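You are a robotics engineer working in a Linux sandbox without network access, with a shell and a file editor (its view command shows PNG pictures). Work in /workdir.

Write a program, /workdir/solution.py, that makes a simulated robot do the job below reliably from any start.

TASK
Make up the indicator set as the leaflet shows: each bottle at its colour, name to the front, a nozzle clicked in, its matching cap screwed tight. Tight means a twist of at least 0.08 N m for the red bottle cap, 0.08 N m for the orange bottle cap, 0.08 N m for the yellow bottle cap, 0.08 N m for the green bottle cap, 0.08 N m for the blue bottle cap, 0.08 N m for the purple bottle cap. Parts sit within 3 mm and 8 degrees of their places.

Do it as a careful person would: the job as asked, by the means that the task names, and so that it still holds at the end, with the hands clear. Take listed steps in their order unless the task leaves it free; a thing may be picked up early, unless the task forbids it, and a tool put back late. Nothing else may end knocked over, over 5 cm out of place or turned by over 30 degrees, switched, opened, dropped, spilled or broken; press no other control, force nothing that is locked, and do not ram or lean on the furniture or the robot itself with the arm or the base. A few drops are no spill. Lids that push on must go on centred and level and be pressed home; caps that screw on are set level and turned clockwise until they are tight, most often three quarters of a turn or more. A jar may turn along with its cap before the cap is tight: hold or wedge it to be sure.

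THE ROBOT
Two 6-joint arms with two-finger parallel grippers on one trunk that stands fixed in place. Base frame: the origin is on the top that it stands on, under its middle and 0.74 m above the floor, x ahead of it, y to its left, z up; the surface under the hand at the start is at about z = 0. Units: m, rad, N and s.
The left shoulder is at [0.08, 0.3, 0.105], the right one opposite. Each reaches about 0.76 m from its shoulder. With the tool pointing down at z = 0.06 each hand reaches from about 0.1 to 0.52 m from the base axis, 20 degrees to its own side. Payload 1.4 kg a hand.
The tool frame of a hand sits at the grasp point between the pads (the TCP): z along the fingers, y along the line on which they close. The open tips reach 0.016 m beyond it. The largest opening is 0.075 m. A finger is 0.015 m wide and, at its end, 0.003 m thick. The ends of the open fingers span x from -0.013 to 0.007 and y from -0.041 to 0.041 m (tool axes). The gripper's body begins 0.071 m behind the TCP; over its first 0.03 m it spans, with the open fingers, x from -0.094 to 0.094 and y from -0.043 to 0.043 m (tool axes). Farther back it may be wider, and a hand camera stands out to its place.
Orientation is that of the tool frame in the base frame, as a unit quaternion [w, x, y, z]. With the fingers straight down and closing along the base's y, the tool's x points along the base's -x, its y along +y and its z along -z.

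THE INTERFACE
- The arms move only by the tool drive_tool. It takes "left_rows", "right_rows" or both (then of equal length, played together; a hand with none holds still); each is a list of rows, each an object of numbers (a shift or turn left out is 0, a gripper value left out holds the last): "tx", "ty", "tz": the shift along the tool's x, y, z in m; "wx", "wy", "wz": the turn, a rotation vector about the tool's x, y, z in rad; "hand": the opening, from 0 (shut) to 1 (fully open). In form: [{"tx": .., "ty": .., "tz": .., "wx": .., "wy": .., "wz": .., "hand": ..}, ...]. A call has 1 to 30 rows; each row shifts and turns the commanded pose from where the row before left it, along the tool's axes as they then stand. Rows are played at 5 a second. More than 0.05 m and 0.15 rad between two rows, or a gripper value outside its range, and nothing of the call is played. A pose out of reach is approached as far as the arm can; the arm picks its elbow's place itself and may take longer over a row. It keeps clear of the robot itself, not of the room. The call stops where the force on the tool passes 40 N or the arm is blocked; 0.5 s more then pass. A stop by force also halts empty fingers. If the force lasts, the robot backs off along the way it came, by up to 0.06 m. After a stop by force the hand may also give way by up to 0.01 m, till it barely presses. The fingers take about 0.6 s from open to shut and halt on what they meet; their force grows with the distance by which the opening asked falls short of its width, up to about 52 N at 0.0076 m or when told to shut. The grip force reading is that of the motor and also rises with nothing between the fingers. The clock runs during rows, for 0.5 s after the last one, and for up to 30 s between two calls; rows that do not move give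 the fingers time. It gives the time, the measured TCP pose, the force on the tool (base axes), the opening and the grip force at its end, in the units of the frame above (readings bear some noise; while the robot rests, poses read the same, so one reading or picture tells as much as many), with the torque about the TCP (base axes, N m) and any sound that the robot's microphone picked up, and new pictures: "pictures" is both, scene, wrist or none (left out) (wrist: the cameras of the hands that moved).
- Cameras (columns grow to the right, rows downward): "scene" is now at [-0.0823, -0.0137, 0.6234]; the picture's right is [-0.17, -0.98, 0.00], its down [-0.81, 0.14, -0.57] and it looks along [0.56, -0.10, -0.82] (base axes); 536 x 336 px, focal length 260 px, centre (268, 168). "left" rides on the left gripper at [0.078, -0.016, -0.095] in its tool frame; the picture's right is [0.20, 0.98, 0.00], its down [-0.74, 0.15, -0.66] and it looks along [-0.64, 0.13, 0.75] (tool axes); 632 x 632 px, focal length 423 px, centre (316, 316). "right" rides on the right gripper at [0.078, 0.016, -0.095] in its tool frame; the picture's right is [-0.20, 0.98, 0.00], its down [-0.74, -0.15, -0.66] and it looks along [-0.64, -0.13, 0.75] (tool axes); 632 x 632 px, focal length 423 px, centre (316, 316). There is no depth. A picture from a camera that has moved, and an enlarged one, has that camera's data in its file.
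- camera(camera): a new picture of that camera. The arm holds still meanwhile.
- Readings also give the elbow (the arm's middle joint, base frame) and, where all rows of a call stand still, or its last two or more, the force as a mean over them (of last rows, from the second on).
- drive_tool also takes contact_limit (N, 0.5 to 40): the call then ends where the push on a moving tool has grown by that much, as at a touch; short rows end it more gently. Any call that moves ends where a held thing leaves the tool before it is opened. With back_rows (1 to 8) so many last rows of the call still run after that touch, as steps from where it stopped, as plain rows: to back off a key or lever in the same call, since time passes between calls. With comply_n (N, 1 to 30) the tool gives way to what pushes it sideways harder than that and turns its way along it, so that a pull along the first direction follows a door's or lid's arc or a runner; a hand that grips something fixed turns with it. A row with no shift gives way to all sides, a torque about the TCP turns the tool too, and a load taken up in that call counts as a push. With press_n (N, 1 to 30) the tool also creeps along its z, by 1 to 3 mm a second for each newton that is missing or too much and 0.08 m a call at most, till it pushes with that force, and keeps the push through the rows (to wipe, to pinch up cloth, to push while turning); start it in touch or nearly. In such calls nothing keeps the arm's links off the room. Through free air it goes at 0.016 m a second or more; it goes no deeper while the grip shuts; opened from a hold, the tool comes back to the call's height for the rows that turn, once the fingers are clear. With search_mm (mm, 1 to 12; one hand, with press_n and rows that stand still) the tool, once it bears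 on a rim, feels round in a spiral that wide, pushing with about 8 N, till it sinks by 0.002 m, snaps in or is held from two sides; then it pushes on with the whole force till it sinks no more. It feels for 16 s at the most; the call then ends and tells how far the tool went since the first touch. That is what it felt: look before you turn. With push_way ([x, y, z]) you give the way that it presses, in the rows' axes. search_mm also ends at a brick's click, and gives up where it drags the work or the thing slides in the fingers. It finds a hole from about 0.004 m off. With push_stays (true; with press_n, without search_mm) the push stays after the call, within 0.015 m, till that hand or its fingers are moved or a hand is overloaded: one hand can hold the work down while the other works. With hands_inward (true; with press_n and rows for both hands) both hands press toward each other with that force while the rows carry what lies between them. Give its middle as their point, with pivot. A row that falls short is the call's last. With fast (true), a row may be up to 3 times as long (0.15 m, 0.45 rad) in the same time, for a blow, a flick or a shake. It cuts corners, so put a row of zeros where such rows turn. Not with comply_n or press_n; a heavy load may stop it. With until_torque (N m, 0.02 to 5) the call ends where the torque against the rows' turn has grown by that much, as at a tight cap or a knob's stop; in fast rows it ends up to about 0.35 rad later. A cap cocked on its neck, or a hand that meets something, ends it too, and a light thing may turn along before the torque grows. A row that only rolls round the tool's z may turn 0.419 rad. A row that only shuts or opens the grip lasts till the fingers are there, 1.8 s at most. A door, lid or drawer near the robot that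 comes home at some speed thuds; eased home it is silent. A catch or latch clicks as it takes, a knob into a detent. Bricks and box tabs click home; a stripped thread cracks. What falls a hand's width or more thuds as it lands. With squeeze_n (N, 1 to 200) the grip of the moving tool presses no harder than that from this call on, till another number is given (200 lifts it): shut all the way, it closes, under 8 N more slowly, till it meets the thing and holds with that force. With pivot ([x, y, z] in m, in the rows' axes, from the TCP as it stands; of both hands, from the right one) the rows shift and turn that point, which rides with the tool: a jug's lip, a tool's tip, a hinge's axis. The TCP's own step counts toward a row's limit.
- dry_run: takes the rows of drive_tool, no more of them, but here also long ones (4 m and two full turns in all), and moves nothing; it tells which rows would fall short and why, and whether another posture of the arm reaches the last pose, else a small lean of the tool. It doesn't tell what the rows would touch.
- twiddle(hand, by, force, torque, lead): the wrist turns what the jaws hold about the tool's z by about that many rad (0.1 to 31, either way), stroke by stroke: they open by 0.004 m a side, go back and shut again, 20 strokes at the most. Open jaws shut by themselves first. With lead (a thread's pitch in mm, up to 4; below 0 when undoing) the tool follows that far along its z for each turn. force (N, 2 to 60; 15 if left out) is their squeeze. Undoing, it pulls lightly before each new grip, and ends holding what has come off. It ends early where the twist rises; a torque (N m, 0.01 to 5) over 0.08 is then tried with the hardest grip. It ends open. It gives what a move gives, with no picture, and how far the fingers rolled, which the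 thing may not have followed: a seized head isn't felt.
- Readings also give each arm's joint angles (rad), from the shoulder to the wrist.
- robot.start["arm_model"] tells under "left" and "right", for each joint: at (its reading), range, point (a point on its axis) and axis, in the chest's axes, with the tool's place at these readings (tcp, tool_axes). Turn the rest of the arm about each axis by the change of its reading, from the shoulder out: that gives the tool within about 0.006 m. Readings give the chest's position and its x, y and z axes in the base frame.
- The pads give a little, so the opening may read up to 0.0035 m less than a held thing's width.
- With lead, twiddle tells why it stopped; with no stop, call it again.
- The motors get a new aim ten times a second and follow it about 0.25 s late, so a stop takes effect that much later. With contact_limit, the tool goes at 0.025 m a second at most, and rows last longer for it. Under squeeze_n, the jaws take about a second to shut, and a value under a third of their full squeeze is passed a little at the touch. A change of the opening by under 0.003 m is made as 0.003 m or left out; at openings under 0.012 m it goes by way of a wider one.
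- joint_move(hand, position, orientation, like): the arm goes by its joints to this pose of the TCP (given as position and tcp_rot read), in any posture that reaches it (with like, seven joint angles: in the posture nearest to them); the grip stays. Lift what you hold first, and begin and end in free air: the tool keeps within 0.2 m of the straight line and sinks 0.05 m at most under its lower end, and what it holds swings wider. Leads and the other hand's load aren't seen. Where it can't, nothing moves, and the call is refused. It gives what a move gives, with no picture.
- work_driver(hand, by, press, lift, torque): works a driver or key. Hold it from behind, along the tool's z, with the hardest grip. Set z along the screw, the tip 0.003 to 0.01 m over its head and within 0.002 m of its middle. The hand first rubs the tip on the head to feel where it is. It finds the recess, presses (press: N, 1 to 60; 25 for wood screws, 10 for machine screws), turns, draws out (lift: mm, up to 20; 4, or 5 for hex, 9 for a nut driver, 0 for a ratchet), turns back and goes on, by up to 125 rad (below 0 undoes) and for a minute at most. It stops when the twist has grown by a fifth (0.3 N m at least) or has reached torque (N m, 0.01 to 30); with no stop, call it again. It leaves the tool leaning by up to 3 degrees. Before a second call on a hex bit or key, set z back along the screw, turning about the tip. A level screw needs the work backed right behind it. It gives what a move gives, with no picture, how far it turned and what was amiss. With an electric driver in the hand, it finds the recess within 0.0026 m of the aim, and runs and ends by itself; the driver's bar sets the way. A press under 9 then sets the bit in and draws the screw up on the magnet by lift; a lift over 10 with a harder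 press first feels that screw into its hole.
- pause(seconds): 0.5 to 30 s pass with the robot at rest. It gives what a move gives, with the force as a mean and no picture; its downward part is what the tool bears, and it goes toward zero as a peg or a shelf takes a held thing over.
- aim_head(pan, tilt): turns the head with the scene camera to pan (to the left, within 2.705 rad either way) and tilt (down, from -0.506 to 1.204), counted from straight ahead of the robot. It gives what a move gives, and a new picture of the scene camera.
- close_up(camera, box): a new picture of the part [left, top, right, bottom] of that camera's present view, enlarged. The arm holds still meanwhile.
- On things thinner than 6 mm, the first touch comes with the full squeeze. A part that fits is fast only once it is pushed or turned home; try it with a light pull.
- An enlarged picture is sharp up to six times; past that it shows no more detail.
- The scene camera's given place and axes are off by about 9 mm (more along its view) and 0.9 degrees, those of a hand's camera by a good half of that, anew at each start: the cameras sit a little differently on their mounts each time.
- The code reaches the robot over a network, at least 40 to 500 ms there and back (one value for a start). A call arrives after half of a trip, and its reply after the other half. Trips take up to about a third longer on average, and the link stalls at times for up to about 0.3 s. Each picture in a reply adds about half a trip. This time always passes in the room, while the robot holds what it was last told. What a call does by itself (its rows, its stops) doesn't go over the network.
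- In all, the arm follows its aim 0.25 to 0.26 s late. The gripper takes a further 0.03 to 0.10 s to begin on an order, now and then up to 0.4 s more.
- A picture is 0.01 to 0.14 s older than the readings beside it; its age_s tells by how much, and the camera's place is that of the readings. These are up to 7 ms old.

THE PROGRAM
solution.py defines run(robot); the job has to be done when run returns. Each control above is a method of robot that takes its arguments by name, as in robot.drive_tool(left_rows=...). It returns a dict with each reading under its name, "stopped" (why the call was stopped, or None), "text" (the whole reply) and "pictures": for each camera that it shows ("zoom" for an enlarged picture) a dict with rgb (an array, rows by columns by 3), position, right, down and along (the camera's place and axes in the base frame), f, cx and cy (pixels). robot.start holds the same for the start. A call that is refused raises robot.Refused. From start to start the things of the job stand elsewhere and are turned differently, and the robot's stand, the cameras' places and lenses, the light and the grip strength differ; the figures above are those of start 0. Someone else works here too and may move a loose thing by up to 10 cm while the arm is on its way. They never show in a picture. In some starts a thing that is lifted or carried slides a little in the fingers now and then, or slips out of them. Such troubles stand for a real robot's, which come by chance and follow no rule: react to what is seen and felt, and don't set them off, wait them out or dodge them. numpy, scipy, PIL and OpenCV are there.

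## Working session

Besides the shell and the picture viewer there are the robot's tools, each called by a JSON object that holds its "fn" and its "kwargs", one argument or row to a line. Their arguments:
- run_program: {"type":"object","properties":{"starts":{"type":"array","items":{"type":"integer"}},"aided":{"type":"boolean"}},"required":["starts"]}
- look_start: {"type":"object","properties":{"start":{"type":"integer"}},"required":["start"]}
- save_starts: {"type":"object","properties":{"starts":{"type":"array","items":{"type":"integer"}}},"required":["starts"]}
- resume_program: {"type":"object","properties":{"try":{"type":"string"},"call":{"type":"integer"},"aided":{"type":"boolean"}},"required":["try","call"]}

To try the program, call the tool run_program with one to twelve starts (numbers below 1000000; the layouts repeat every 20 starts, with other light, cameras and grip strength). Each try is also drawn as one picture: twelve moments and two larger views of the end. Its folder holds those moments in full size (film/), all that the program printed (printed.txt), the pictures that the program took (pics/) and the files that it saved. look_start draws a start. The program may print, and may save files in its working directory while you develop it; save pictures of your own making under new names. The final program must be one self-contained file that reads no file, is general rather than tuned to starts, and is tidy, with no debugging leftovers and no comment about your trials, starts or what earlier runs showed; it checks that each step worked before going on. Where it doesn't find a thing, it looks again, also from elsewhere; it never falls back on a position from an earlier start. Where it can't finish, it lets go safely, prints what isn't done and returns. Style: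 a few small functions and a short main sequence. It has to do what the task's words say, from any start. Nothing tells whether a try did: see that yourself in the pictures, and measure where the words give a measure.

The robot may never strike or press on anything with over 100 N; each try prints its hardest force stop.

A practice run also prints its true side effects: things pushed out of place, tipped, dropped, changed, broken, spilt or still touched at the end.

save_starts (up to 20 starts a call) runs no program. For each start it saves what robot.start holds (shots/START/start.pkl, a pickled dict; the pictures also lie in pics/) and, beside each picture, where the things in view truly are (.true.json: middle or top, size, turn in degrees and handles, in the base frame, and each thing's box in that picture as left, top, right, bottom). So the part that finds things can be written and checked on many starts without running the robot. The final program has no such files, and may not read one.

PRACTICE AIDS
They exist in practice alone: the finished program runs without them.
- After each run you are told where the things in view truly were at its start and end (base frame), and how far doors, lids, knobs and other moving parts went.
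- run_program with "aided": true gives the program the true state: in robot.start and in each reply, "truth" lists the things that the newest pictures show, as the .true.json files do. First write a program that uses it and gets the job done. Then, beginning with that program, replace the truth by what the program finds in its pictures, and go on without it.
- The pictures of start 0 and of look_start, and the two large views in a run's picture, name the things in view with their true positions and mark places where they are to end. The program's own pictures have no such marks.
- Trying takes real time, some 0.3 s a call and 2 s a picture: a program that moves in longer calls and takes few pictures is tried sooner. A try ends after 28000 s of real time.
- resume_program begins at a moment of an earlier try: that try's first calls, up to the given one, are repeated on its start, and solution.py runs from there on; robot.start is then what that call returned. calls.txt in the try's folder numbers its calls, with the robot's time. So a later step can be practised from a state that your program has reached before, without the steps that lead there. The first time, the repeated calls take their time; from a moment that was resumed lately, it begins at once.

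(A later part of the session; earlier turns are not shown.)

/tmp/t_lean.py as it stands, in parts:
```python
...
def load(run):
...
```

```bash
cd /workdir && ls runs/057_start178 runs/057_start178/pics | head -150; sed -n 225,330p runs/057_start178/calls.txt
```

```text
runs/057_start178:
calls.txt
film
film.png
pics
printed.txt
solution.py

runs/057_start178/pics:
000_left.json
000_left.png
000_right.json
000_right.png
000_scene.json
000_scene.png
003_left.json
003_left.png
007_right.json
007_right.png
008_zoom.json
008_zoom.png
009_zoom.json
009_zoom.png
011_zoom.json
011_zoom.png
012_zoom.json
012_zoom.png
013_zoom.json
013_zoom.png
015_zoom.json
015_zoom.png
018_right.json
018_right.png
020_right.json
020_right.png
023_right.json
023_right.png
026_right.json
026_right.png
028_right.json
028_right.png
031_right.json
031_right.png
033_right.json
033_right.png
038_left.json
038_left.png
040_left.json
040_left.png
043_left.json
043_left.png
046_left.json
046_left.png
048_left.json
048_left.png
051_left.json
051_left.png
054_left.json
054_left.png
056_zoom.json
056_zoom.png
057_zoom.json
057_zoom.png
059_zoom.json
059_zoom.png
060_zoom.json
060_zoom.png
061_zoom.json
061_zoom.png
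062_zoom.json
062_zoom.png
065_left.json
065_left.png
068_left.json
068_left.png
070_left.json
070_left.png
074_left.json
074_left.png
077_left.json
077_left.png
079_left.json
079_left.png
082_left.json
082_left.png
084_left.json
084_left.png
087_left.json
087_left.png
090_left.json
090_left.png
092_left.json
092_left.png
096_right.json
096_right.png
098_right.json
098_right.png
1000_left.json
1000_left.png
1010_left.json
1010_left.png
1019_left.json
1019_left.png
101_right.json
101_right.png
1026_left.json
1026_left.png
1036_left.json
1036_left.png
103_right.json
103_right.png
1042_zoom.json
1042_zoom.png
1045_left.json
1045_left.png
1053_left.json
1053_left.png
1062_left.json
1062_left.png
1069_left.json
1069_left.png
107_left.json
107_left.png
1081_left.json
1081_left.png
1089_zoom.json
1089_zoom.png
1091_left.json
1091_left.png
1099_left.json
1099_left.png
1108_left.json
1108_left.png
1115_left.json
1115_left.png
1122_left.json
1122_left.png
1128_zoom.json
1128_zoom.png
1130_left.json
1130_left.png
1137_left.json
1137_left.png
1145_left.json
1145_left.png
1155_left.json
1155_left.png
1164_left.json
1164_left.png
116_left.json
225 452.3 s drive_tool
226 453.2 s drive_tool
227 454.2 s drive_tool
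228 455.2 s drive_tool
229 457.0 s drive_tool
230 474.6 s drive_tool
231 476.7 s drive_tool
232 478.0 s drive_tool
233 479.0 s drive_tool
234 482.4 s drive_tool
235 483.4 s drive_tool
236 485.4 s drive_tool
237 502.9 s drive_tool
238 505.3 s drive_tool
239 506.5 s drive_tool
240 507.5 s drive_tool
241 510.9 s drive_tool
242 511.9 s drive_tool
243 512.8 s drive_tool
244 513.8 s drive_tool
245 515.1 s drive_tool
246 532.7 s drive_tool
247 533.8 s drive_tool
248 535.4 s drive_tool
249 537.0 s drive_tool
250 538.0 s drive_tool
251 541.8 s drive_tool
252 542.7 s drive_tool
253 543.7 s drive_tool
254 544.8 s drive_tool
255 546.0 s drive_tool
256 548.0 s drive_tool
257 549.0 s drive_tool
258 553.2 s drive_tool
259 554.2 s drive_tool
260 560.9 s drive_tool
261 561.1 s close_up
262 564.0 s close_up
263 566.3 s close_up
264 569.8 s close_up
265 576.7 s drive_tool
266 577.7 s drive_tool
267 580.0 s drive_tool
268 583.4 s drive_tool
269 585.0 s drive_tool
270 586.9 s drive_tool
271 588.8 s drive_tool
272 589.8 s drive_tool
273 591.2 s drive_tool
274 594.2 s drive_tool
275 595.1 s drive_tool
276 596.1 s drive_tool
277 597.1 s drive_tool
278 599.0 s drive_tool
279 604.7 s drive_tool
280 605.9 s drive_tool
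281 607.4 s drive_tool
282 611.2 s drive_tool
283 612.1 s drive_tool
284 614.9 s drive_tool
285 618.1 s drive_tool
286 619.0 s drive_tool
287 620.0 s drive_tool
288 621.0 s drive_tool
289 622.7 s drive_tool
290 624.7 s drive_tool
291 626.5 s drive_tool
292 627.4 s drive_tool
293 630.8 s drive_tool
294 631.8 s drive_tool
295 632.9 s drive_tool
296 634.0 s drive_tool
297 635.0 s drive_tool
298 635.9 s drive_tool
299 636.9 s drive_tool
300 638.8 s drive_tool
301 644.8 s drive_tool
302 646.0 s drive_tool
303 647.5 s drive_tool
304 652.7 s drive_tool
305 656.1 s drive_tool
306 657.0 s drive_tool
307 659.7 s drive_tool
308 660.6 s drive_tool
309 664.4 s drive_tool
310 665.3 s drive_tool
311 666.3 s drive_tool
312 667.2 s drive_tool
313 668.2 s drive_tool
314 669.8 s drive_tool
315 671.5 s drive_tool
316 673.5 s drive_tool
317 674.9 s drive_tool
318 675.8 s drive_tool
319 678.0 s drive_tool
320 680.8 s drive_tool
321 682.8 s drive_tool
322 684.0 s drive_tool
323 685.5 s drive_tool
324 690.5 s drive_tool
325 693.2 s drive_tool
326 694.2 s drive_tool
327 697.0 s drive_tool
328 700.6 s drive_tool
329 702.2 s drive_tool
330 704.2 s drive_tool
```

```bash
cd /workdir && cat src/f_bench.py; cat /tmp/t_lean.py
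```

```text
# ---------------------------------------------------------------- the bench and the things on it

@dataclass(eq=False)
class Thing:
    kind: str
    colour: str = None
    pose: np.ndarray = None  # None while its place is not known
    last_seen: np.ndarray = None
    sharpness: float = 0.0  # pixels per m in the picture that gave the pose
    placed: bool = False  # at its place in the set
    done: bool = False  # and there for good: clicked in or screwed tight
    tries: int = 0
    turned: float = 0.0  # how far a cap has been screwed on
    searches: int = 0  # how often it has been looked for everywhere in vain
    faces: np.ndarray = field(default_factory=lambda: np.zeros(4))  # the evidence for a bottle's name on each

    def __str__(self):
        return " ".join(filter(None, (self.colour, self.kind)))

    @property
    def may_have_fallen(self):
        return self.kind in WIDTH and self.last_seen is not None

    def lose(self):
        if self.pose is not None:
            self.last_seen, self.pose, self.searches = at(self.pose) * [1, 1, 0], None, 0
        self.placed = self.done = False

    def weigh_faces(self, evidence):
        """Take in more evidence for a bottle's name on each face, and turn its pose to suit the likeliest."""
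        faces = 0.7 * self.faces + evidence
        self.pose, self.faces = self.pose @ turn(2, faces.argmax() * np.pi / 2), np.roll(faces, -faces.argmax())

    def pieces(self, sunk=False):
        return shape(self.kind, self.colour)[sunk and self.kind in ("bottle", "nozzle"):]

    def bodies(self):
        if self.kind == "rack":
            return [apply(self.pose, box([-50, 28], [-198, 198], [0, 22]))]
        return [apply(self.pose, piece.corners) for piece in self.pieces()]

    def middle(self, pose=None):
        return at((self.pose if pose is None else pose) @ shift(z=HEIGHT.get(self.kind, 0) / 2))


def standing(T):
    return lean(T) < 45 * DEG


def is_sunk(T):
    """Whether a part at T stands in a hole."""
    return bool(standing(T) and T[2, 3] > 2 * MM)


def lying(kind, x, y, bearing):
    """The pose of a part on its side, with its middle over (x, y)."""
    return shift(x, y, WIDTH[kind] / 2) @ turn(2, bearing) @ turn(1, np.pi / 2) @ shift(z=-HEIGHT[kind] / 2)


def attitudes(thing):
    """The poses in which a thing may rest round the origin, in groups: upright, on its side and, after a fall,
    a cap upside down or a bottle on one of its blunt edges."""
    bearings = np.arange(0, 360, {"block": 4, "bottle": 15}.get(thing.kind, 20)) * DEG
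    groups = [turn(2, bearings[:{"block": 45, "bottle": 6}.get(thing.kind, 1)])]
    if thing.kind in WIDTH:
        groups.append(lying(thing.kind, 0, 0, bearings))
    if thing.kind == "cap" and thing.may_have_fallen:
        groups.append(shift(z=[HEIGHT["cap"]]) @ DOWN)
    if thing.kind == "bottle" and thing.may_have_fallen:
        groups.append(shift(z=0.0045) @ groups[1] @ turn(2, np.pi / 4))
    return groups


def blobs(view, thing):
    """The points of the table over which the view shows a patch of the thing's colour, the plainest first."""
    image = view.feature(max(thing.pieces(), key=lambda piece: piece.weight).feature)
    if thing.kind == "nozzle":
        size = int(0.03 * view.f / view.pose[2, 3]) | 1
        image = cv2.morphologyEx(image, cv2.MORPH_TOPHAT, np.ones((size, size))) / 2
    mask = cv2.morphologyEx(((image > 0.5) * view.open).astype(np.uint8), cv2.MORPH_OPEN, np.ones((3, 3)))
    _, labels, stats, centres = cv2.connectedComponentsWithStats(mask)
    points = view.on_level(centres[1:], min(HEIGHT.get(thing.kind, 0.03) / 2, 0.035))
    areas = stats[1:, 4] * (np.linalg.norm(points - at(view.pose), axis=1) / view.f) ** 2
    strengths = np.bincount(labels.ravel(), image.ravel())[1:] / stats[1:, 4]
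    least = {"block": 2000, "nozzle": 60}.get(thing.kind, 150) * MM ** 2
    return [points[i] for i in np.argsort(-np.minimum(areas, 3 * least) * strengths)
            if areas[i] > least and view.pixels_per_m(shift(*points[i])) > 800]


def on_faces(view, T, heights):
    """For each face of a bottle at T, the pixels at these heights (mm) that the view shows well."""
    for F in T @ turn(2, np.arange(4) * np.pi / 2):
        points = apply(F, box([-16], np.linspace(-9, 9, 7), heights))
        facing = unit(at(view.pose) - points.mean(0)) @ -F[:3, 0]
        uv = view.project(points)
        yield uv[(sample(view.open, uv) > 0.99) & (facing > max(0.2, 300 / view.pixels_per_m(F)))]


def read_faces(view, T):
    """For each face of a bottle at T: above 0 where the view shows the name on it, below where it shows none."""
    pale = [sample(view.feature("hsv"), uv)[:, 1] < 0.33 for uv in on_faces(view, T, np.linspace(28, 43, 6))]
    return np.array([np.clip((p.mean() - 0.35) / 0.3, -1, 1) * len(p) / 42 if len(p) > 20 else 0 for p in pale])


def wears(view, T, colour):
    """Whether a bottle at T shows a sleeve of this colour."""
    uv = np.vstack(list(on_faces(view, T, [21, 23, 30, 36, 42, 48])))
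    vivid = sample(view.feature("hsv"), uv)[:, 1] > 0.33
    return vivid.sum() > 4 and sample(view.feature(colour), uv[vivid]).mean() > 0.5


class Bench:
    """The robot, and what is known of the things before it."""

    def __init__(self, robot):
        self.robot = robot
        self.arms = [Arm(self, side) for side in SIDE]
        for arm in self.arms:
            arm.take_readings(robot.start)
        self.rack, self.leaflet, self.block = Thing("rack", done=True), Thing("leaflet"), Thing("block")
        self.bottles = [Thing("bottle", colour) for colour in COLOURS]
        self.caps = [Thing("cap", colour) for colour in COLOURS]
        self.nozzles = [Thing("nozzle") for _ in COLOURS]
        self.parts = self.bottles + self.caps + self.nozzles
        self.things = [self.rack, self.leaflet, self.block] + self.parts
        self.overview, self.head_correction = robot.start["pictures"]["scene"], np.eye(4)
        self.block_shift = np.zeros(3)  # how far the robot has slid the block
        self.clicks = []  # where the tool was whenever a click was heard

    def call(self, control, **arguments):
        try:
            reply = getattr(self.robot, control)(**arguments)
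        except self.robot.Refused as refusal:
            raise Failure(f"the robot refused a call: {refusal}") from refusal
        if "left_position" in reply:
            for arm in self.arms:
                arm.take_readings(reply)
        if any(sound in str(reply.get("heard")) for sound in ("snap", "click")):
            self.clicks.append(min((arm.tool for arm in self.arms), key=lambda tool: tool[2, 3]))
        return reply

    def has_clicked(self, place):
        return any(np.linalg.norm((at(tool) - at(place))[:2]) < SOCKET_PITCH / 2 for tool in self.clicks)

    def loose(self):
        held = [arm.load for arm in self.arms]
        return [thing for thing in [self.block] + self.parts if not thing.placed and thing not in held]

    def obstacles(self, arm, besides=None):
        """What is in the way of an arm. To get at a part that has given trouble, it may go nearer to the stand."""
        held = [other.load for other in self.arms]
        stand = twist(sum(other.errors[6:12] for other in self.arms) / 2)
        stand = shift(-0.005 * min(besides.tries if besides else 0, 3)) @ stand
        return [(t.kind, t.pose) for t in self.things if t.pose is not None and t is not besides and t not in held] \
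            + [("pole", stand)] + [("arm foot", stand @ arm_base(side)) for side in SIDE] \
            + [("parked arm", stand @ arm_base(other.side)) for other in self.arms if arm not in (other, None)]

    def place(self, kind, i):
        """Where a part is to end, at the rack's i-th colour."""
        return self.rack.pose @ shift(0, (2.5 - i) * SOCKET_PITCH, SOCKET_FLOOR + SEAT[kind])

    def seats(self, kind):
        """The poses in which a loose part may sit in a hole or on a neck."""
        free = [i for i in range(6) if kind in WIDTH and self.bottles[i].placed != (kind == "bottle")]
        seats = [self.place(kind, i) @ shift(z=RESTING[kind]) for i in free]
        if kind == "nozzle" and self.block.pose is not None:
            seats[:0] = self.block.pose @ shift(0, (2.5 - np.arange(6)) * HOLE_PITCH, BLOCK_TOP - STEM)
        return seats

    def on_bench(self, point):
        x, y, _ = at(inv(self.rack.pose) @ shift(*point))
        return point[0] > 0.03 and x < 0.45 and abs(y) < 0.6

    def tops(self, point, reach=0.0):
        """The heights of the tops within reach of a point: the table's, the block's, the rack's."""
        ball = np.array([[*point[:2], 0, 0]])
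        return [0] + [top for slab, top in ((self.block, BLOCK_TOP), (self.rack, RACK_TOP)) if slab.pose is not None
                      and clearance(ball, [(slab.kind, slab.pose)], table=False) <= reach]

    def head_view(self, picture):
        view = View(picture, picture_pose(picture) @ self.head_correction)
        return view.without([body for arm in self.arms for body in arm.bodies()])

    def view_of(self, thing, T, view):
        """The view without what stands before this thing at T."""
        eye, middle = at(view.pose), thing.middle(T)
        far = np.linalg.norm(middle - eye) - 0.006 if thing.kind in WIDTH else np.inf
        before = [part for part in self.parts if part.pose is not None and np.linalg.norm(part.middle() - eye) < far]
        ahead = np.array([[[*middle[:2], 0, 0]], [[*(middle + 5 * MM * unit(eye - middle))[:2], 0, 0]]])
        for slab in (self.rack, self.block):
            if slab.pose is not None and T[2, 3] < 0.02:
                gaps = clearance(ahead, [(slab.kind, slab.pose)], 0.1, table=False)
                before += [slab] * int(0 < gaps[1] < gaps[0])
        return view.without([body for other in before if other is not thing for body in other.bodies()])

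    def sight_rack(self, arm, view):
        """Calibrate an arm on the rack, if its camera's view shows enough of it."""
        pieces, T, doubt, tool = self.rack.pieces(), self.rack.pose, arm.doubt, arm.tool
        view = self.view_of(self.rack, T, view)
        tags = view.project(apply(T, np.array([piece.corners.mean(0) for piece in pieces[:6]])))
        if sample(view.open, tags).sum() < 1.5 or view.pixels_per_m(T) < 900:
            return
        shifts, turns = doubt / MM / 2, doubt / MM / 8
        if doubt > 0.004:
            poses = [T @ turn(2, a * turns * DEG) @ shift(z=z * doubt) for a in np.linspace(-1.5, 1.5, 7)
                     for z in (-0.4, 0, 0.4)]
            T, _ = search(pieces[:6], poses, view, doubt * 1.3, 0.004)
            T = fit(pieces[:6], T, [view], spread_in(tool, T, 8, 4), 8 * MM).pose
            shifts, turns = 8, 4
        found = fit(pieces, T, [view], spread_in(tool, T, shifts, turns), 3 * MM)
        if found.score > 0.55 and found.shown > 0.12:
            S = spread(shifts, turns)
            arm.calibrate(self.rack.pose @ inv(found.pose) @ tool, S @ inv(found.information + np.eye(6)) @ S)

    def trace(self, thing, view, poses, radius, pieces=None):
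        """Fit a thing that rests in one of the poses, within the radius. The camera's height may be off."""
        view, pieces = self.view_of(thing, poses[0], view), pieces or thing.pieces(is_sunk(poses[0]))
        step = np.clip(radius / 5, 1.5 * MM, 3 * MM if thing.kind == "nozzle" else 5 * MM)
        T, _ = search(pieces, poses, view, radius, step)
        middle = thing.middle(T)
        sight = (middle - at(view.pose)) / (middle - at(view.pose))[2]
        if view.pixels_per_m(T) > 1800:
            T, _ = search(pieces, shift(*np.outer(sight, [0, -0.005, 0.005])) @ T, view, 1.5 * step, step / 2)
        frame = shift(*thing.middle(T)) @ turn(2, heading(T[:3, 2]))
        found = fit(pieces, T, [view], spread_in(frame, T, [5, 5, 3], [0, 0, 12]), 1.5 * step)
        if thing.kind == "bottle" and standing(T) and 0.45 < found.score < 0.75:  # it may be turned otherwise
            for start in found.pose @ turn(2, np.array([-15, 15]) * DEG):
                turned = fit(pieces, start, [view], spread([5, 5, 3], [0, 0, 12]), 1.5 * step)
                found = turned if turned.score > found.score + 0.08 else found
        if thing.may_have_fallen and thing.kind != "nozzle" and abs(T[2, 2]) < 0.7 and found.score < 0.85:
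            propped = fit(pieces, found.pose, [view], spread_in(frame, found.pose, [5, 5, 5], [0, 15, 12]), 8 * MM)
            found = propped if propped.score > found.score + 0.12 else found
        found.pose = shift(*sight * (middle - thing.middle(found.pose))[2]) @ found.pose
        return found

    def note(self, thing, view, found):
        """Take over a fitted pose, unless a much sharper picture has given nearly the same."""
        sharpness = view.pixels_per_m(found.pose) * found.shown
        moved = np.inf if thing.pose is None else apart(thing.pose, found.pose)
        if moved > 0.02:
            thing.faces = np.zeros(4)
        if moved > 0.008 or sharpness > 0.7 * thing.sharpness:
            thing.pose, thing.sharpness = found.pose, sharpness
        if thing.kind == "bottle":
            thing.weigh_faces(read_faces(self.view_of(thing, found.pose, view), found.pose))
        for other in self.loose():
            if other.pose is not None and other is not thing and self.block not in (thing, other) \
                    and np.linalg.norm((other.middle() - thing.middle())[:2]) < WIDTH[thing.kind] * 0.75:
                other.lose()

    def confirm(self, thing, view):
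        """Whether the view shows the thing at its place. One that plainly is not there is lost."""
        if thing.pose is None or view.pixels_per_m(thing.pose) < 800 \
                or not sample(view.open, view.project(np.vstack(thing.bodies() + [thing.middle()]))).any():
            return False
        if thing is self.block:  # its long edges would leave a search free to slide it
            found = fit(thing.pieces(), thing.pose, [self.view_of(thing, thing.pose, view)],
                        spread([4, 4, 0], [0, 0, 2]), 8 * MM)
        else:
            found = self.trace(thing, view, [thing.pose], 0.012)
        if thing.kind == "nozzle" and 0.35 < found.score < 0.6:  # in the hand's shadow it is partly the darker
            shaded = self.trace(thing, view, [found.pose], 0.004, shape("nozzle", "shaded")[is_sunk(found.pose):])
            found = shaded if shaded.score > 0.65 else found
        if found.score > 0.7 - 0.22 * found.shown and found.shown > 0.4:
            self.note(thing, view, found)
            return True
        if found.score < 0.35 and found.shown > 0.8 and view.pixels_per_m(thing.pose) > 0.6 * thing.sharpness:
            thing.lose()
        return False

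    def spots(self, thing, view, known):
        """The points of the table over which the view shows the thing's colour, clear of the known things.
        For a part that may have fallen, the tops of the rack and the block are looked over as well."""
        covers = [[body for t in known for body in t.bodies()]]
        if thing.may_have_fallen:
            covers.append([body for t in known if t not in (self.rack, self.block) for body in t.bodies()]
                          + [apply(self.rack.pose, tag.corners) for tag in self.rack.pieces()[:6]])
        spots = []
        for cover in covers:
            spots += [spot for spot in blobs(view.without(cover, 5), thing) if self.on_bench(spot)
                      and (thing.pose is None or np.linalg.norm(spot - thing.middle()) < 0.15)
                      and all(np.linalg.norm(spot - other) > 0.005 for other in spots)][:4]
        return spots

    def fits_at(self, thing, view, spot):
        """Fits of a part that is seen over a spot of the table, in each attitude and on each top it may rest on."""
        radius, sight = 0.024 if thing.kind == "bottle" else 0.012, spot - at(view.pose)
        for top in (0, BLOCK_TOP, RACK_TOP)[:3 if thing.may_have_fallen else 1]:
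            point = spot + sight * top / sight[2]
            for poses in attitudes(thing) * (top in self.tops(point, radius + 0.008)):
                found = self.trace(thing, view, shift(*point[:2], top) @ poses, radius)
                under, near = (self.tops(thing.middle(found.pose), reach) for reach in (0, 0.008))
                if thing.kind == "nozzle" and thing.may_have_fallen and RACK_TOP in near and found.score < 0.88:
                    continue  # the rack is white, too
                if top in near and top >= max(under):
                    yield found

    def block_fits_at(self, view, spot):
        """The fit of the block that is seen over a spot. Its long edges leave it free to slide: an end has to show."""
        found = self.trace(self.block, view, shift(*spot[:2]) @ attitudes(self.block)[0], 0.05)
        found = self.trace(self.block, view, found.pose @ shift(y=np.arange(-0.12, 0.121, 0.008)), 0.005)
        ends = view.project(apply(found.pose, box([-10, 0, 10], [-140, 140], [16])))
        return [found] * bool(sample(self.view_of(self.block, found.pose, view).open, ends).sum() > 1.5)

    def detect(self, thing, view):
        """Look for a thing wherever the view shows nothing known that is as large as it.
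        After searches in vain, a poorer fit will do."""
        def is_free(T):
            return all(t.kind != thing.kind or np.linalg.norm(t.middle() - thing.middle(T)) > 0.013 for t in known)

        def is_sound(found):
            least = (0.8 if thing.kind == "cap" else 0.68) - 0.05 * min(thing.searches, 3)
            return found.score > least and found.shown > 0.45 \
                and found.score * found.shown > 0.42 and is_free(found.pose) \
                and (thing.kind != "bottle" or wears(view, found.pose, thing.colour))

        def merit(found):  # what lies low is the likelier
            return found.score + 0.3 * found.shown - 2 * found.pose[2, 3]

        known = [t for t in self.things if t is not thing and t.pose is not None
                 and (t.placed or WIDTH.get(t.kind, 1) >= WIDTH.get(thing.kind, 1))]
        seated = ([self.trace(thing, view, [T], 0.004)] for T in self.seats(thing.kind)
                  if is_free(T) and view.pixels_per_m(T) > 800)
        loose = (self.block_fits_at(view, spot) if thing is self.block else self.fits_at(thing, view, spot)
                 for spot in self.spots(thing, view, known))
        for fits in itertools.chain(seated, loose):
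            found = max(filter(is_sound, fits), key=merit, default=None)
            if found:
                thing.lose()
                self.note(thing, view, found)
                return True
        return False

    def observe(self, view):
        """Bring the loose things' places up to date. Gives those that the view shows."""
        seen = [thing for thing in self.loose() if self.confirm(thing, view)]
        for thing in self.loose():
            if thing not in seen and (thing.pose is None or thing.kind != "nozzle"):
                if self.detect(thing, view):
                    seen.append(thing)
                elif thing.kind == "nozzle":
                    break
        return [thing for thing in seen if thing.pose is not None]
import sys, glob, json, types, numpy as np
from PIL import Image
src=''.join(open(f).read() for f in sorted(glob.glob('/workdir/src/*.py')))
S=types.ModuleType('S'); sys.modules['S']=S; exec(compile(src,'src','exec'),S.__dict__); globals().update({k:v for k,v in S.__dict__.items() if not k.startswith('__')})
np.set_printoptions(precision=1, suppress=True, linewidth=200)
def pic(f):
    j=json.load(open(f.replace('.png','.json'))); j=dict(j); j['rgb']=np.array(Image.open(f).convert('RGB')); return j
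def load(run):
    fs=sorted(glob.glob(f'/workdir/runs/{run}/pics/*.png'), key=lambda s:int(s.split('/')[-1].split('_')[0]))
    b=Bench.__new__(Bench); b.arms=[]
    b.rack, b.leaflet, b.block = Thing("rack", done=True), Thing("leaflet"), Thing("block")
    b.bottles=[Thing("bottle",c) for c in COLOURS]; b.caps=[Thing("cap",c) for c in COLOURS]; b.nozzles=[Thing("nozzle") for c in COLOURS]
    b.parts=b.bottles+b.caps+b.nozzles; b.things=[b.rack,b.leaflet,b.block]+b.parts
    b.overview=pic([f for f in fs if 'scene' in f][0]); b.head_correction=np.eye(4)
    find_rack(b)
    for k,ts in (('bottle',b.bottles),('nozzle',b.nozzles),('cap',b.caps)):
        for i,t in enumerate(ts): t.pose=b.place(k,i); t.placed=t.done=True
    return b,[f for f in fs if 'zoom' in f]
if __name__=='__main__':
  for run in sys.argv[1:]:
    b,z=load(run)
    S.zoom_on=lambda bench,c: bench.head_view(pic(z[-1]))
    view=view_of_rack(b); W=[]
    for cap in b.caps:
        clear,pieces=b.view_of(cap,cap.pose,view),cap.pieces()
        T,_=search(pieces,[cap.pose],clear,0.012,2*MM)
        W.append((at(fit(pieces,T,[clear],spread([3,3,0],[0,0,0]),3*MM).pose)-at(cap.pose))[:2]*1e3)
    W=np.array(W); print(run, 'x',W[:,0],'y',W[:,1], 'max from median %.1f'%np.linalg.norm(W-np.median(W,0),axis=1).max())
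```

```bash
cd /workdir && wc -l runs/057_start180/calls.txt; ls runs/057_start180/pics | tr '\n' ' '; cat src/g_look.py
```

```text
794 runs/057_start180/calls.txt
000_left.json 000_left.png 000_right.json 000_right.png 000_scene.json 000_scene.png 003_left.json 003_left.png 007_right.json 007_right.png 008_zoom.json 008_zoom.png 009_zoom.json 009_zoom.png 011_zoom.json 011_zoom.png 012_zoom.json 012_zoom.png 014_zoom.json 014_zoom.png 015_zoom.json 015_zoom.png 018_right.json 018_right.png 020_right.json 020_right.png 023_right.json 023_right.png 025_right.json 025_right.png 028_right.json 028_right.png 031_right.json 031_right.png 033_right.json 033_right.png 037_left.json 037_left.png 040_left.json 040_left.png 042_left.json 042_left.png 045_left.json 045_left.png 048_left.json 048_left.png 051_left.json 051_left.png 054_left.json 054_left.png 056_left.json 056_left.png 059_left.json 059_left.png 061_zoom.json 061_zoom.png 062_zoom.json 062_zoom.png 064_zoom.json 064_zoom.png 065_zoom.json 065_zoom.png 066_zoom.json 066_zoom.png 067_zoom.json 067_zoom.png 070_left.json 070_left.png 073_left.json 073_left.png 075_left.json 075_left.png 079_right.json 079_right.png 082_right.json 082_right.png 084_right.json 084_right.png 087_right.json 087_right.png 089_right.json 089_right.png 092_right.json 092_right.png 094_right.json 094_right.png 097_right.json 097_right.png 100_left.json 100_left.png 110_left.json 110_left.png 118_left.json 118_left.png 121_left.json 121_left.png 123_left.json 123_left.png 136_left.json 136_left.png 144_left.json 144_left.png 146_left.json 146_left.png 155_left.json 155_left.png 164_left.json 164_left.png 166_left.json 166_left.png 178_left.json 178_left.png 188_right.json 188_right.png 201_right.json 201_right.png 209_right.json 209_right.png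 213_left.json 213_left.png 228_left.json 228_left.png 237_right.json 237_right.png 239_right.json 239_right.png 241_right.json 241_right.png 250_right.json 250_right.png 258_right.json 258_right.png 261_right.json 261_right.png 274_right.json 274_right.png 286_right.json 286_right.png 288_zoom.json 288_zoom.png 290_right.json 290_right.png 303_right.json 303_right.png 317_right.json 317_right.png 328_right.json 328_right.png 331_right.json 331_right.png 340_right.json 340_right.png 347_right.json 347_right.png 356_right.json 356_right.png 364_right.json 364_right.png 376_right.json 376_right.png 390_right.json 390_right.png 401_right.json 401_right.png 413_right.json 413_right.png 423_right.json 423_right.png 436_right.json 436_right.png 446_right.json 446_right.png 455_zoom.json 455_zoom.png 457_right.json 457_right.png 467_right.json 467_right.png 483_right.json 483_right.png 494_right.json 494_right.png 507_right.json 507_right.png 549_right.json 549_right.png 552_right.json 552_right.png 562_right.json 562_right.png 572_right.json 572_right.png 606_right.json 606_right.png 612_right.json 612_right.png 623_right.json 623_right.png 631_right.json 631_right.png 640_right.json 640_right.png 647_right.json 647_right.png 657_right.json 657_right.png 667_right.json 667_right.png 701_right.json 701_right.png 704_right.json 704_right.png 715_right.json 715_right.png 724_right.json 724_right.png 759_right.json 759_right.png 762_right.json 762_right.png 775_right.json 775_right.png 782_right.json 782_right.png 790_right.json 790_right.png 803_right.json 803_right.png 834_right.json 834_right.png 857_zoom.json 857_zoom.png 

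# ---------------------------------------------------------------- looking round

HEAD_ERROR = [6, 6, 20], 0.6  # how far the scene camera may be off: along its axes (mm), and about them (degrees)


def look_from(arm, tools, costs):
    """Look from the cheapest of the tool poses that the arm can get to."""
    for i in np.argsort(costs)[:4]:
        if np.isfinite(costs[i]):
            with suppress(NoWay):
                arm.travel(arm.joints_for(tools[i]), OPEN)
                return arm.look()
    raise NoWay(f"the {arm.side} arm finds no place to look from")


def look_at(bench, point, liking=lambda eyes: RANDOM.uniform(0, 0.6, len(eyes))):
    """Look at a point with the better placed hand; liking rates the ways from the point to the camera."""
    offers = []
    for arm in bench.arms:
        tools, costs = arm.viewpoints(point)
        eyes = at(tools @ arm.mount) - point
        way = np.linalg.norm(arm.joints_for(tools) - arm.q, axis=1)
        costs = costs + 3 * np.linalg.norm(eyes, axis=1) + 0.2 * np.nan_to_num(way) - liking(unit(eyes))
        offers.append((arm, tools, costs + RANDOM.uniform(0, 0.1, len(costs))))
    return look_from(*min(offers, key=lambda offer: offer[2].min()))


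def zoom_on(bench, corners):
    """An enlarged view of the scene camera that takes in the corners; None if they are out of its picture."""
    for arm in bench.arms:
        arm.park()
    size = np.array(bench.overview["rgb"].shape[1::-1])
    uv = View(bench.overview, picture_pose(bench.overview) @ bench.head_correction).project(corners)
    low, high = np.clip(uv.min(0), 0, size).astype(int), np.clip(uv.max(0), 0, size).astype(int)
    if (high - low).min() > 20:
        reply = bench.call("close_up", camera="scene", box=[*low.tolist(), *high.tolist()])
        return bench.head_view(reply["pictures"]["zoom"])


def views_of_bench(bench, likely_place):
    """Views over the whole bench, nearest to the likely place first: from the head, then twice from the hands."""
    def nearest_first(xs, ys):
        spots = [at(bench.rack.pose @ shift(x, y)) for x in xs for y in ys]
        while spots:
            yield spots.pop(np.argmin([np.linalg.norm(spot - likely_place()) for spot in spots]))

    for spot in nearest_first((-0.08, 0.13), (-0.3, 0, 0.3)):
        view = zoom_on(bench, spot + box([-130, 130], [-175, 175], [0, 60]))
        if view:
            yield view
    for _ in range(2):
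        for spot in nearest_first((-0.1, 0.04, 0.18), np.arange(-0.45, 0.46, 0.15)):
            with suppress(NoWay):
                yield look_at(bench, spot)


def survey(bench):
    """Look round until the places of all loose things are known, or there is nowhere left to look."""
    def missing():
        return [thing for thing in bench.loose() if thing.pose is None and thing.searches <= min(thing.tries, 3)]

    def likely_place():
        thing = missing()[0]
        side = {"bottle": 0.35, "cap": -0.4}.get(thing.kind, 0)
        return at(bench.rack.pose @ shift(0.05, side)) if thing.last_seen is None else thing.last_seen

    for _ in range(2):
        if missing() and missing()[0].last_seen is not None:
            with suppress(NoWay):
                bench.observe(look_at(bench, likely_place()))
    views = views_of_bench(bench, likely_place)
    while missing() and (view := next(views, None)):
        bench.observe(view)
    for thing in missing():
        thing.searches += 1


def find_rack(bench):
    """Find the rack with the scene camera, turning the head if need be, and correct that camera's pose on it."""
    pieces = bench.rack.pieces()
    for pan in (0, 0.35, -0.35, None):
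        view = View(bench.overview, picture_pose(bench.overview))
        T, _ = search(pieces[:6], [shift(0.25, -0.05) @ turn(2, a * DEG) for a in range(-8, 9, 4)], view, 0.22, 0.007)
        T = fit(pieces[:6], T, [view], spread([10, 10, 0], [0, 0, 3]), 10 * MM).pose
        found = fit(pieces, T, [view], spread_in(view.pose, T, *HEAD_ERROR), 8 * MM)
        if found.score > 0.6:
            bench.rack.pose, bench.head_correction = T, inv(view.pose) @ T @ inv(found.pose) @ view.pose
            return
        if pan is not None:
            bench.overview = bench.call("aim_head", pan=pan, tilt=0.95)["pictures"]["scene"]
    raise Failure("the rack is not to be seen")


def find_leaflet(bench):
    """Find the leaflet, for the arms to keep clear of. Where its foot meets the table tells how far off it is."""
    view, pieces = bench.head_view(bench.overview), bench.leaflet.pieces()
    poses = [bench.rack.pose @ shift(0.2, y) @ turn(2, a * DEG) for a in range(-20, 21, 4) for y in (-0.1, 0.1)]
    T, _ = search(pieces, shift(z=0.006) @ poses @ LEAFLET_LEAN, view, 0.13, 0.008)
    sight = unit(at(T @ shift(z=0.15)) - at(view.pose))
    poses = [shift(*at(T) + sight * farther * MM) @ turn(2, heading(T[:, 0]) + a * DEG) @ LEAFLET_LEAN
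             for a in range(-4, 5, 2) for farther in range(-40, 21, 10)]
    T, _ = search(pieces, poses, view, 0.015, 0.003)
    T = fit(pieces, T, [view], spread_in(shift(*at(T)), T, 10, [0, 1, 3]), 10 * MM).pose
    bench.leaflet.pose = shift(*view.on_level(view.project(at(T)), 0) - at(T)) @ T


def find_mount(arm):
    """Raise an arm to its parked posture, and learn where its camera sits from the fingers in its pictures."""
    pictures = [arm.bench.robot.start["pictures"][arm.side]]
    arm.swing(np.minimum(arm.q + [0, -0.1, 0, 0.1, 0, 0], JOINT_HIGH - 0.05))
    for roll in (0, 0.8, -0.8):
        arm.swing(PARKED + [0, 0, 0, 0, 0, roll], OPEN)
        pictures.append(arm.rest(pictures="wrist")["pictures"][arm.side])
        found = fit_mount(arm.side, pictures[-2:], arm.opening)
        if found.score > 0.6:
            arm.mount = found.pose
            return
    raise Failure(f"the {arm.side} hand's camera does not see its fingers")


def calibrate(bench, arm):
    """Learn what an arm's readings miss, from views of the rack."""
    near = min((at(bench.place("bottle", i)) for i in range(1, 5)), key=lambda p: abs(p[1] - 0.08 * SIDE[arm.side]))
    for roll, slant, along in [(0, 10, 0), (50, 0, 0), (95, 15, 0), (10, 30, 0.1), (-50, 0, 0), (-95, 15, 0.03),
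                               (-20, 0, 0.05), (30, 20, 0), (0, 0, 0), (-40, 20, 0), (70, 10, 0.05)]:
        tools, costs = arm.viewpoints(near - [0.02, along * SIDE[arm.side], -0.02])
        off = abs(arm.joints_for(tools)[:, 5] - roll * DEG) + abs(np.pi - lean(tools) - slant * DEG)
        with suppress(NoWay):
            look_from(arm, tools, 0.3 * costs + np.nan_to_num(off))
        if len(arm.sightings) >= 7:
            break
    if len(arm.sightings) < 4:
        raise Failure(f"the {arm.side} hand's camera does not see the rack well enough")


def get_ready(bench):
    find_rack(bench)
    find_leaflet(bench)
    for arm in bench.arms:
        find_mount(arm)
    for view in itertools.islice(views_of_bench(bench, lambda: at(bench.rack.pose)), 6):
        bench.observe(view)
    for arm in bench.arms[::-1]:
        calibrate(bench, arm)
```

```bash
cd /workdir && awk '$1>=500 && $1<=560' runs/057_start180/calls.txt | tr '\n' ';'; echo; awk '$1>=790' runs/057_start180/calls.txt | tr '\n' ';'; echo; for n in 507 549 803 834; do python3 -c "
import json;j=json.load(open('runs/057_start180/pics/${n}_right.json'));print($n,j['position'],j['along'])"; done; grep -n "BOTTLE_TOP\|^STEM\|STEM =\|RACK_TOP =\|SOCKET_FLOOR\|^SEAT\|^RESTING\|^HEIGHT\|^WIDTH" src/b_shapes.py src/d_room.py src/a_geo.py | head -20
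```

```text
500 948.5 s drive_tool;501 949.3 s drive_tool;502 950.1 s drive_tool;503 950.9 s drive_tool;504 952.5 s drive_tool;505 954.2 s drive_tool;506 955.4 s drive_tool;507 958.1 s drive_tool;508 959.0 s drive_tool;509 961.9 s drive_tool;510 962.8 s drive_tool;511 963.6 s drive_tool;512 965.1 s drive_tool;513 982.8 s drive_tool;514 984.2 s drive_tool;515 985.6 s drive_tool;516 990.4 s drive_tool;517 991.2 s drive_tool;518 994.8 s drive_tool;519 995.6 s drive_tool;520 996.5 s drive_tool;521 997.3 s drive_tool;522 998.7 s drive_tool;523 1005.3 s drive_tool;524 1006.4 s drive_tool;525 1013.0 s drive_tool;526 1014.2 s drive_tool;527 1015.8 s drive_tool;528 1022.5 s drive_tool;529 1023.5 s drive_tool;530 1030.2 s drive_tool;531 1031.3 s drive_tool;532 1032.1 s drive_tool;533 1033.7 s drive_tool;534 1040.4 s drive_tool;535 1041.8 s drive_tool;536 1048.5 s drive_tool;537 1049.5 s drive_tool;538 1051.3 s drive_tool;539 1054.2 s drive_tool;540 1055.6 s drive_tool;541 1057.8 s drive_tool;542 1058.7 s drive_tool;543 1059.5 s drive_tool;544 1060.3 s drive_tool;545 1061.7 s drive_tool;546 1063.0 s drive_tool;547 1064.1 s drive_tool;548 1065.3 s drive_tool;549 1066.7 s drive_tool;550 1067.5 s drive_tool;551 1071.2 s drive_tool;552 1077.2 s drive_tool;553 1078.0 s drive_tool;554 1081.2 s drive_tool;555 1082.1 s drive_tool;556 1082.9 s drive_tool;557 1087.3 s drive_tool;558 1088.1 s drive_tool;559 1088.9 s drive_tool;560 1089.8 s drive_tool;
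790 1526.9 s drive_tool;791 1527.7 s drive_tool;792 1529.9 s drive_tool;793 1531.0 s drive_tool;794 1531.1 s close_up;
507 [0.3068, -0.0441, 0.2486] [-0.6057, 0.2308, -0.7616]
549 [0.3048, -0.0453, 0.2519] [-0.6043, 0.2279, -0.7635]
803 [0.1907, -0.3937, 0.2375] [0.3452, 0.6719, -0.6553]
834 [0.1895, -0.3952, 0.234] [0.3329, 0.6791, -0.6542]
src/b_shapes.py:7:RACK_TOP, SOCKET_FLOOR, SOCKET_PITCH = 0.022, 0.005, 0.058
src/b_shapes.py:9:BOTTLE_TOP, STEM = 0.076, 0.008
src/b_shapes.py:10:WIDTH = {"bottle": 0.032, "nozzle": 0.015, "cap": 0.025}
src/b_shapes.py:11:HEIGHT = {"bottle": BOTTLE_TOP, "nozzle": 0.031, "cap": 0.040}
src/b_shapes.py:12:SEAT = {"bottle": 0, "nozzle": BOTTLE_TOP - STEM, "cap": 0.064}  # a part's height in the set, over the socket's floor
src/b_shapes.py:13:RESTING = {"bottle": 0, "nozzle": 0.005, "cap": 0.007}  # how much higher it sits while it is loose
```

```bash
cd /workdir && cat src/b_shapes.py src/d_room.py; grep -h -i "robot's body" runs/04*/log.txt runs/03*/log.txt runs/05*/log.txt 2>/dev/null | cut -c1-700 | head -8
```

```text
# ---------------------------------------------------------------- the things' shapes

COLOURS = ["red", "orange", "yellow", "green", "blue", "purple"]
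HUES = {"red": (1, 9), "orange": (21, 8), "yellow": (46, 10), "green": (142, 28), "blue": (221, 16),
        "purple": (277, 22), "amber": (13, 20), "wood": (30, 8)}  # hue and its spread, degrees
RACK_TOP, SOCKET_FLOOR, SOCKET_PITCH = 0.022, 0.005, 0.058
BLOCK_TOP, HOLE_PITCH = 0.016, 0.045
BOTTLE_TOP, STEM = 0.076, 0.008
WIDTH = {"bottle": 0.032, "nozzle": 0.015, "cap": 0.025}
HEIGHT = {"bottle": BOTTLE_TOP, "nozzle": 0.031, "cap": 0.040}
SEAT = {"bottle": 0, "nozzle": BOTTLE_TOP - STEM, "cap": 0.064}  # a part's height in the set, over the socket's floor
RESTING = {"bottle": 0, "nozzle": 0.005, "cap": 0.007}  # how much higher it sits while it is loose
LEAFLET_LEAN = turn(1, 27 * DEG)


@dataclass
class Piece:
    """A convex piece of a thing, told from its surroundings by one feature of the picture."""
    corners: np.ndarray
    feature: str
    normal: np.ndarray = None  # a flat piece shows only from this side
    weight: float = 1.0
    rim: str = None  # the feature to go by where the piece's edge is that of the whole thing


def rings(*profile):
    a = np.linspace(0, 2 * np.pi, 40, endpoint=False)
    return np.vstack([np.c_[r * np.cos(a), r * np.sin(a), 0 * a + z] for r, z in profile]) * MM


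def squares(*profile):
    """Squares with rounded corners, from (half width, corner radius, height) in mm."""
    a = np.repeat(np.arange(4), 5) * np.pi / 2
    b = a + np.tile(np.linspace(0, np.pi / 2, 5), 4)
    corner = np.sqrt(2) * np.c_[np.cos(a + np.pi / 4), np.sin(a + np.pi / 4)]
    return np.vstack([np.c_[corner * (h - r) + r * np.c_[np.cos(b), np.sin(b)], 0 * a + z]
                      for h, r, z in profile]) * MM


def box(xs, ys, zs):
    return np.array(list(itertools.product(xs, ys, zs))) * MM


def shape(kind, colour=None):
    if kind == "bottle":
        rim = colour + "|amber"
        return [Piece(squares((15.5, 5, 0), (15.5, 5, 17.3)), "amber", None, 0.4, rim),
                Piece(squares((16, 5, 17.3), (16, 5, 52)), "vivid " + colour, None, 1, rim),
                Piece(squares((15.8, 5, 52), (15.6, 5, 54.7), (8, 8, 63)), "amber", None, 0.4, rim),
                Piece(rings((8.8, 63), (8.8, 76)), "amber", None, 0.9, rim)]
    if kind == "cap":
        return [Piece(rings((12.6, 0), (12.6, 21.7), (7.1, 40)), "vivid " + colour)]
    if kind == "nozzle":
        return [Piece(rings(*profile), colour or "light")
                for profile in ([(5.4, 0), (5.7, 8)], [(7.6, 8), (7.6, 16.5)], [(4.6, 16.5), (1.5, 31)])]
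    if kind == "block":
        return [Piece(box([-20, 20], [-135, 135], [0, 16]), "wood")]
    if kind == "leaflet":
        return [Piece(box([0], [-210, 210], [0, 297]), "paper", -X)]
    top = [RACK_TOP / MM]
    tags = [Piece(box([-44, -24], (2.5 - i) * SOCKET_PITCH / MM + np.array([-20, 20]), top), c, Z)
            for i, c in enumerate(COLOURS)]
    return tags + [Piece(box([-48, 26], [-178, 178], top), "light", Z, 0.5)]


FINGER_EDGE = np.array([[-39.8, 0, -30], [-17.2, 0, 2.8], [-5.4, 0, 16], [5.2, 0, 16], [6.2, 2.4, 15.9],
                        [7.4, 6.6, -12.8], [8.5, 16.7, -40]]) * MM


def finger_pieces(opening):
    """Both fingers in the tool frame, each as its tip and its root."""
    tip = np.vstack([FINGER_EDGE[1:6], np.array([[-27.9, 0, -12.8], [7.4, 0, -12.8]]) * MM])
    root = np.vstack([tip[-3:], np.array([[-63.9, 0, -65], [9.5, 26, -65], [9.5, 0, -65]]) * MM])
    return [Piece((part + Y * opening / 2) * [1, s, 1], "dark") for s in (1, -1) for part in (tip, root)]



# ---------------------------------------------------------------- the room that things and arms take

# Upright prisms as x range, y range, z range and corner radius in mm. The tops that the fingers work on
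# lie a little low. The rack is screwed to the middle of its bench, so it also carries the bench's bounds.
PRISMS = {"bottle": [(-16, 16, -16, 16, 0, 58, 5), (-9, 9, -9, 9, 0, 70, 9)],
          "nozzle": [(-8, 8, -8, 8, 0, 16, 8), (-4, 4, -4, 4, 0, 31, 4)],
          "cap": [(-13, 13, -13, 13, 0, 27, 13), (-11, 11, -11, 11, 0, 40, 11)],
          "block": [(-20, 20, -135, 135, 0, 11, 0)],
          "leaflet": [(-12, 150, -220, 220, -100, 305, 0)],
          "rack": [(-48, 26, -190, 190, 0, 21, 0), (-999, 999, 575, 999, 0, 999, 0),
                   (-999, 999, -999, -640, 0, 999, 0), (450, 999, -999, 999, 0, 999, 0)],
          "pole": [(-55, 55, -55, 55, 0, 700, 55)],
          "arm foot": [(-45, 45, -45, 45, 0, 140, 45), (-48, 48, -112, 112, 0, 38, 0)],
          "parked arm": [(-60, 340, -80, 80, 125, 500, 50)]}
PART_BALLS = {"bottle": [(0, 0, 17, 19), (0, 0, 42, 20), (0, 0, 67, 11)],
              "nozzle": [(0, 0, 5, 5), (0, 0, 12, 8), (0, 0, 26, 4)],
              "cap": [(0, 0, 12, 13), (0, 0, 30, 10)]}
FINGER_BALLS = np.array([(x, r, z, r) for z, r, low, n in [(14.7, 1.3, -5, 2), (5, 2, -13, 3), (-6, 3, -20, 3),
                                                           (-18, 4.5, -27, 4), (-32, 7.5, -34, 4), (-52, 12, -43, 3)]
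                         for x in np.linspace(low, 6 - z / 20 - r, n)]) * MM
BODY_BALLS = np.array([(x, y, -86, 19) for x in (-80, -50, -20, 5) for y in (-33, 0, 33)]
                      + [(-86, y, -62, 13) for y in (-32, -11, 11, 32)] + [(-62, y, -60, 13) for y in (-32, 32)]
                      + [(40, 0, -118, 25), (-44, 0, -130, 42), (-44, 0, -170, 42)]) * MM


def balls_at(T, balls):
    """Balls (n, 4) as centre and radius, moved to the poses T."""
    centres = apply(T, balls[:, :3])
    return np.concatenate([centres, np.broadcast_to(balls[:, 3:], centres.shape[:-1] + (1,))], -1)


def hand_balls(side, opening):
    fingers = FINGER_BALLS + [0, opening / 2, 0, 0]
    camera = [0.08, -0.016 * SIDE[side], -0.1, 0.028]
    return np.vstack([fingers, fingers * [1, -1, 1, 1], BODY_BALLS, camera])


def link_balls(shoulder, elbow, wrist):
    upper = [(0, 0, 0.185, 0.045), (0, 0, UPPER_ARM, 0.06)]
    fore = [(0, 0, z, 0.042) for z in (0.08, 0.14, 0.2)]
    joints = [(0, 0, 0, 0.045), (-0.057, 0, 0.078, 0.046), (0.01, 0, 0.065, 0.045)]
    return np.concatenate([balls_at(frame, np.array(balls))
                           for frame, balls in ((shoulder, upper), (elbow, fore), (wrist, joints))], -2)


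def clearance(balls, obstacles, enough=0.05, table=True):
    """The least gap between each set of balls (..., n, 4) and the obstacles, given as kind and pose."""
    flat = balls.reshape(-1, 4)
    gaps = np.minimum(flat[:, 2] - flat[:, 3] + (3 * MM if table else enough), enough)
    low, high = (np.ascontiguousarray((flat[:, :3] + s * (flat[:, 3:] + enough)).T) for s in (-1, 1))
    for kind, pose in obstacles:
        for prism in PRISMS[kind]:
            ends = apply(pose, box(prism[0:2], prism[2:4], prism[4:6]))
            near = np.flatnonzero(((low < ends.max(0)[:, None]) & (high > ends.min(0)[:, None])).all(0))
            bounds, corner = np.reshape(prism[:6], (3, 2)) * MM, prism[6] * MM
            out = abs(apply(inv(pose), flat[near, :3]) - bounds.mean(1)) - np.ptp(bounds, axis=1) / 2
            aside = np.linalg.norm(np.maximum(out[:, :2] + corner, 0), axis=1) - corner
            gap = np.hypot(np.maximum(aside, 0), np.maximum(out[:, 2], 0)) - flat[near, 3]
            gaps[near] = np.minimum(gaps[near], gap)
    return gaps.reshape(balls.shape[:-1]).min(-1)
```

```bash
cd /workdir && grep close_up runs/057_start180/calls.txt | tr '\n' ';'; echo; ls runs/057_start180/pics | grep zoom.png | tr '\n' ' '; echo; awk '$1>=640' runs/057_start180/calls.txt | awk '{printf "%s:%.1f ", $1, $2-p; p=$2}'; echo; for f in $(grep -l "robot's body" runs/04*/log.txt runs/03*/log.txt runs/05*/log.txt 2>/dev/null | head -6); do echo $f; grep -n "robot's body" $f | cut -c1-900 | head -3; done; ls runs | tail -40 | tr '\n' ' '
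```

```text
7 8.3 s close_up;8 11.4 s close_up;9 15.0 s close_up;10 17.4 s close_up;11 18.9 s close_up;12 21.3 s close_up;48 87.8 s close_up;49 89.3 s close_up;50 89.9 s close_up;51 91.6 s close_up;52 93.3 s close_up;53 94.8 s close_up;248 446.9 s close_up;405 778.4 s close_up;794 1531.1 s close_up;
008_zoom.png 009_zoom.png 011_zoom.png 012_zoom.png 014_zoom.png 015_zoom.png 061_zoom.png 062_zoom.png 064_zoom.png 065_zoom.png 066_zoom.png 067_zoom.png 288_zoom.png 455_zoom.png 857_zoom.png 
640:1247.6 641:1.4 642:0.8 643:4.9 644:1.0 645:0.8 646:1.6 647:3.6 648:0.8 649:0.8 650:0.8 651:0.8 652:1.6 653:1.8 654:0.9 655:1.6 656:0.8 657:1.4 658:2.4 659:0.8 660:0.8 661:1.8 662:1.0 663:1.4 664:2.8 665:0.8 666:3.5 667:0.8 668:1.4 669:5.8 670:1.0 671:6.1 672:0.8 673:0.8 674:1.6 675:5.9 676:1.0 677:6.2 678:0.8 679:0.8 680:1.6 681:6.0 682:1.0 683:6.1 684:0.8 685:0.8 686:1.6 687:5.2 688:1.0 689:4.6 690:0.8 691:0.9 692:0.8 693:1.4 694:1.0 695:1.0 696:0.8 697:1.5 698:0.8 699:7.2 700:1.0 701:0.8 702:1.2 703:3.4 704:0.9 705:0.8 706:0.8 707:0.8 708:0.8 709:0.8 710:2.2 711:1.8 712:2.3 713:2.0 714:0.8 715:3.2 716:1.7 717:1.0 718:1.4 719:1.1 720:3.3 721:0.8 722:4.2 723:1.0 724:0.8 725:1.4 726:1.8 727:0.9 728:1.8 729:0.8 730:1.4 731:2.4 732:0.8 733:0.8 734:0.8 735:0.9 736:0.8 737:0.8 738:2.0 739:1.0 740:1.3 741:2.9 742:0.8 743:1.3 744:3.2 745:1.8 746:5.7 747:1.0 748:5.9 749:0.8 750:1.6 751:5.7 752:1.0 753:5.8 754:0.9 755:0.8 756:1.4 757:5.6 758:1.5 759:5.8 760:0.8 761:1.7 762:5.8 763:1.0 764:5.2 765:0.8 766:0.9 767:2.1 768:1.1 769:1.0 770:0.9 771:1.4 772:0.9 773:3.4 774:4.0 775:0.8 776:1.9 777:0.8 778:1.4 779:0.8 780:1.4 781:0.8 782:1.3 783:0.9 784:1.3 785:0.8 786:1.3 787:0.8 788:1.2 789:0.8 790:1.3 791:0.8 792:2.2 793:1.1 794:0.1 
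049_start143 049_start144 049_start145 049_start146 049_start148 049_start150 049_start151 049_start153 049_start156 049_start159 050_start145 051_start145 052_start145 053_start145 054_start145 055_start145 056_start160 056_start161 056_start162 056_start163 056_start164 056_start165 056_start166 056_start167 056_start168 056_start169 056_start170 056_start171 057_start172 057_start173 057_start174 057_start175 057_start176 057_start177 057_start178 057_start179 057_start180 057_start181 057_start182 057_start183 
```

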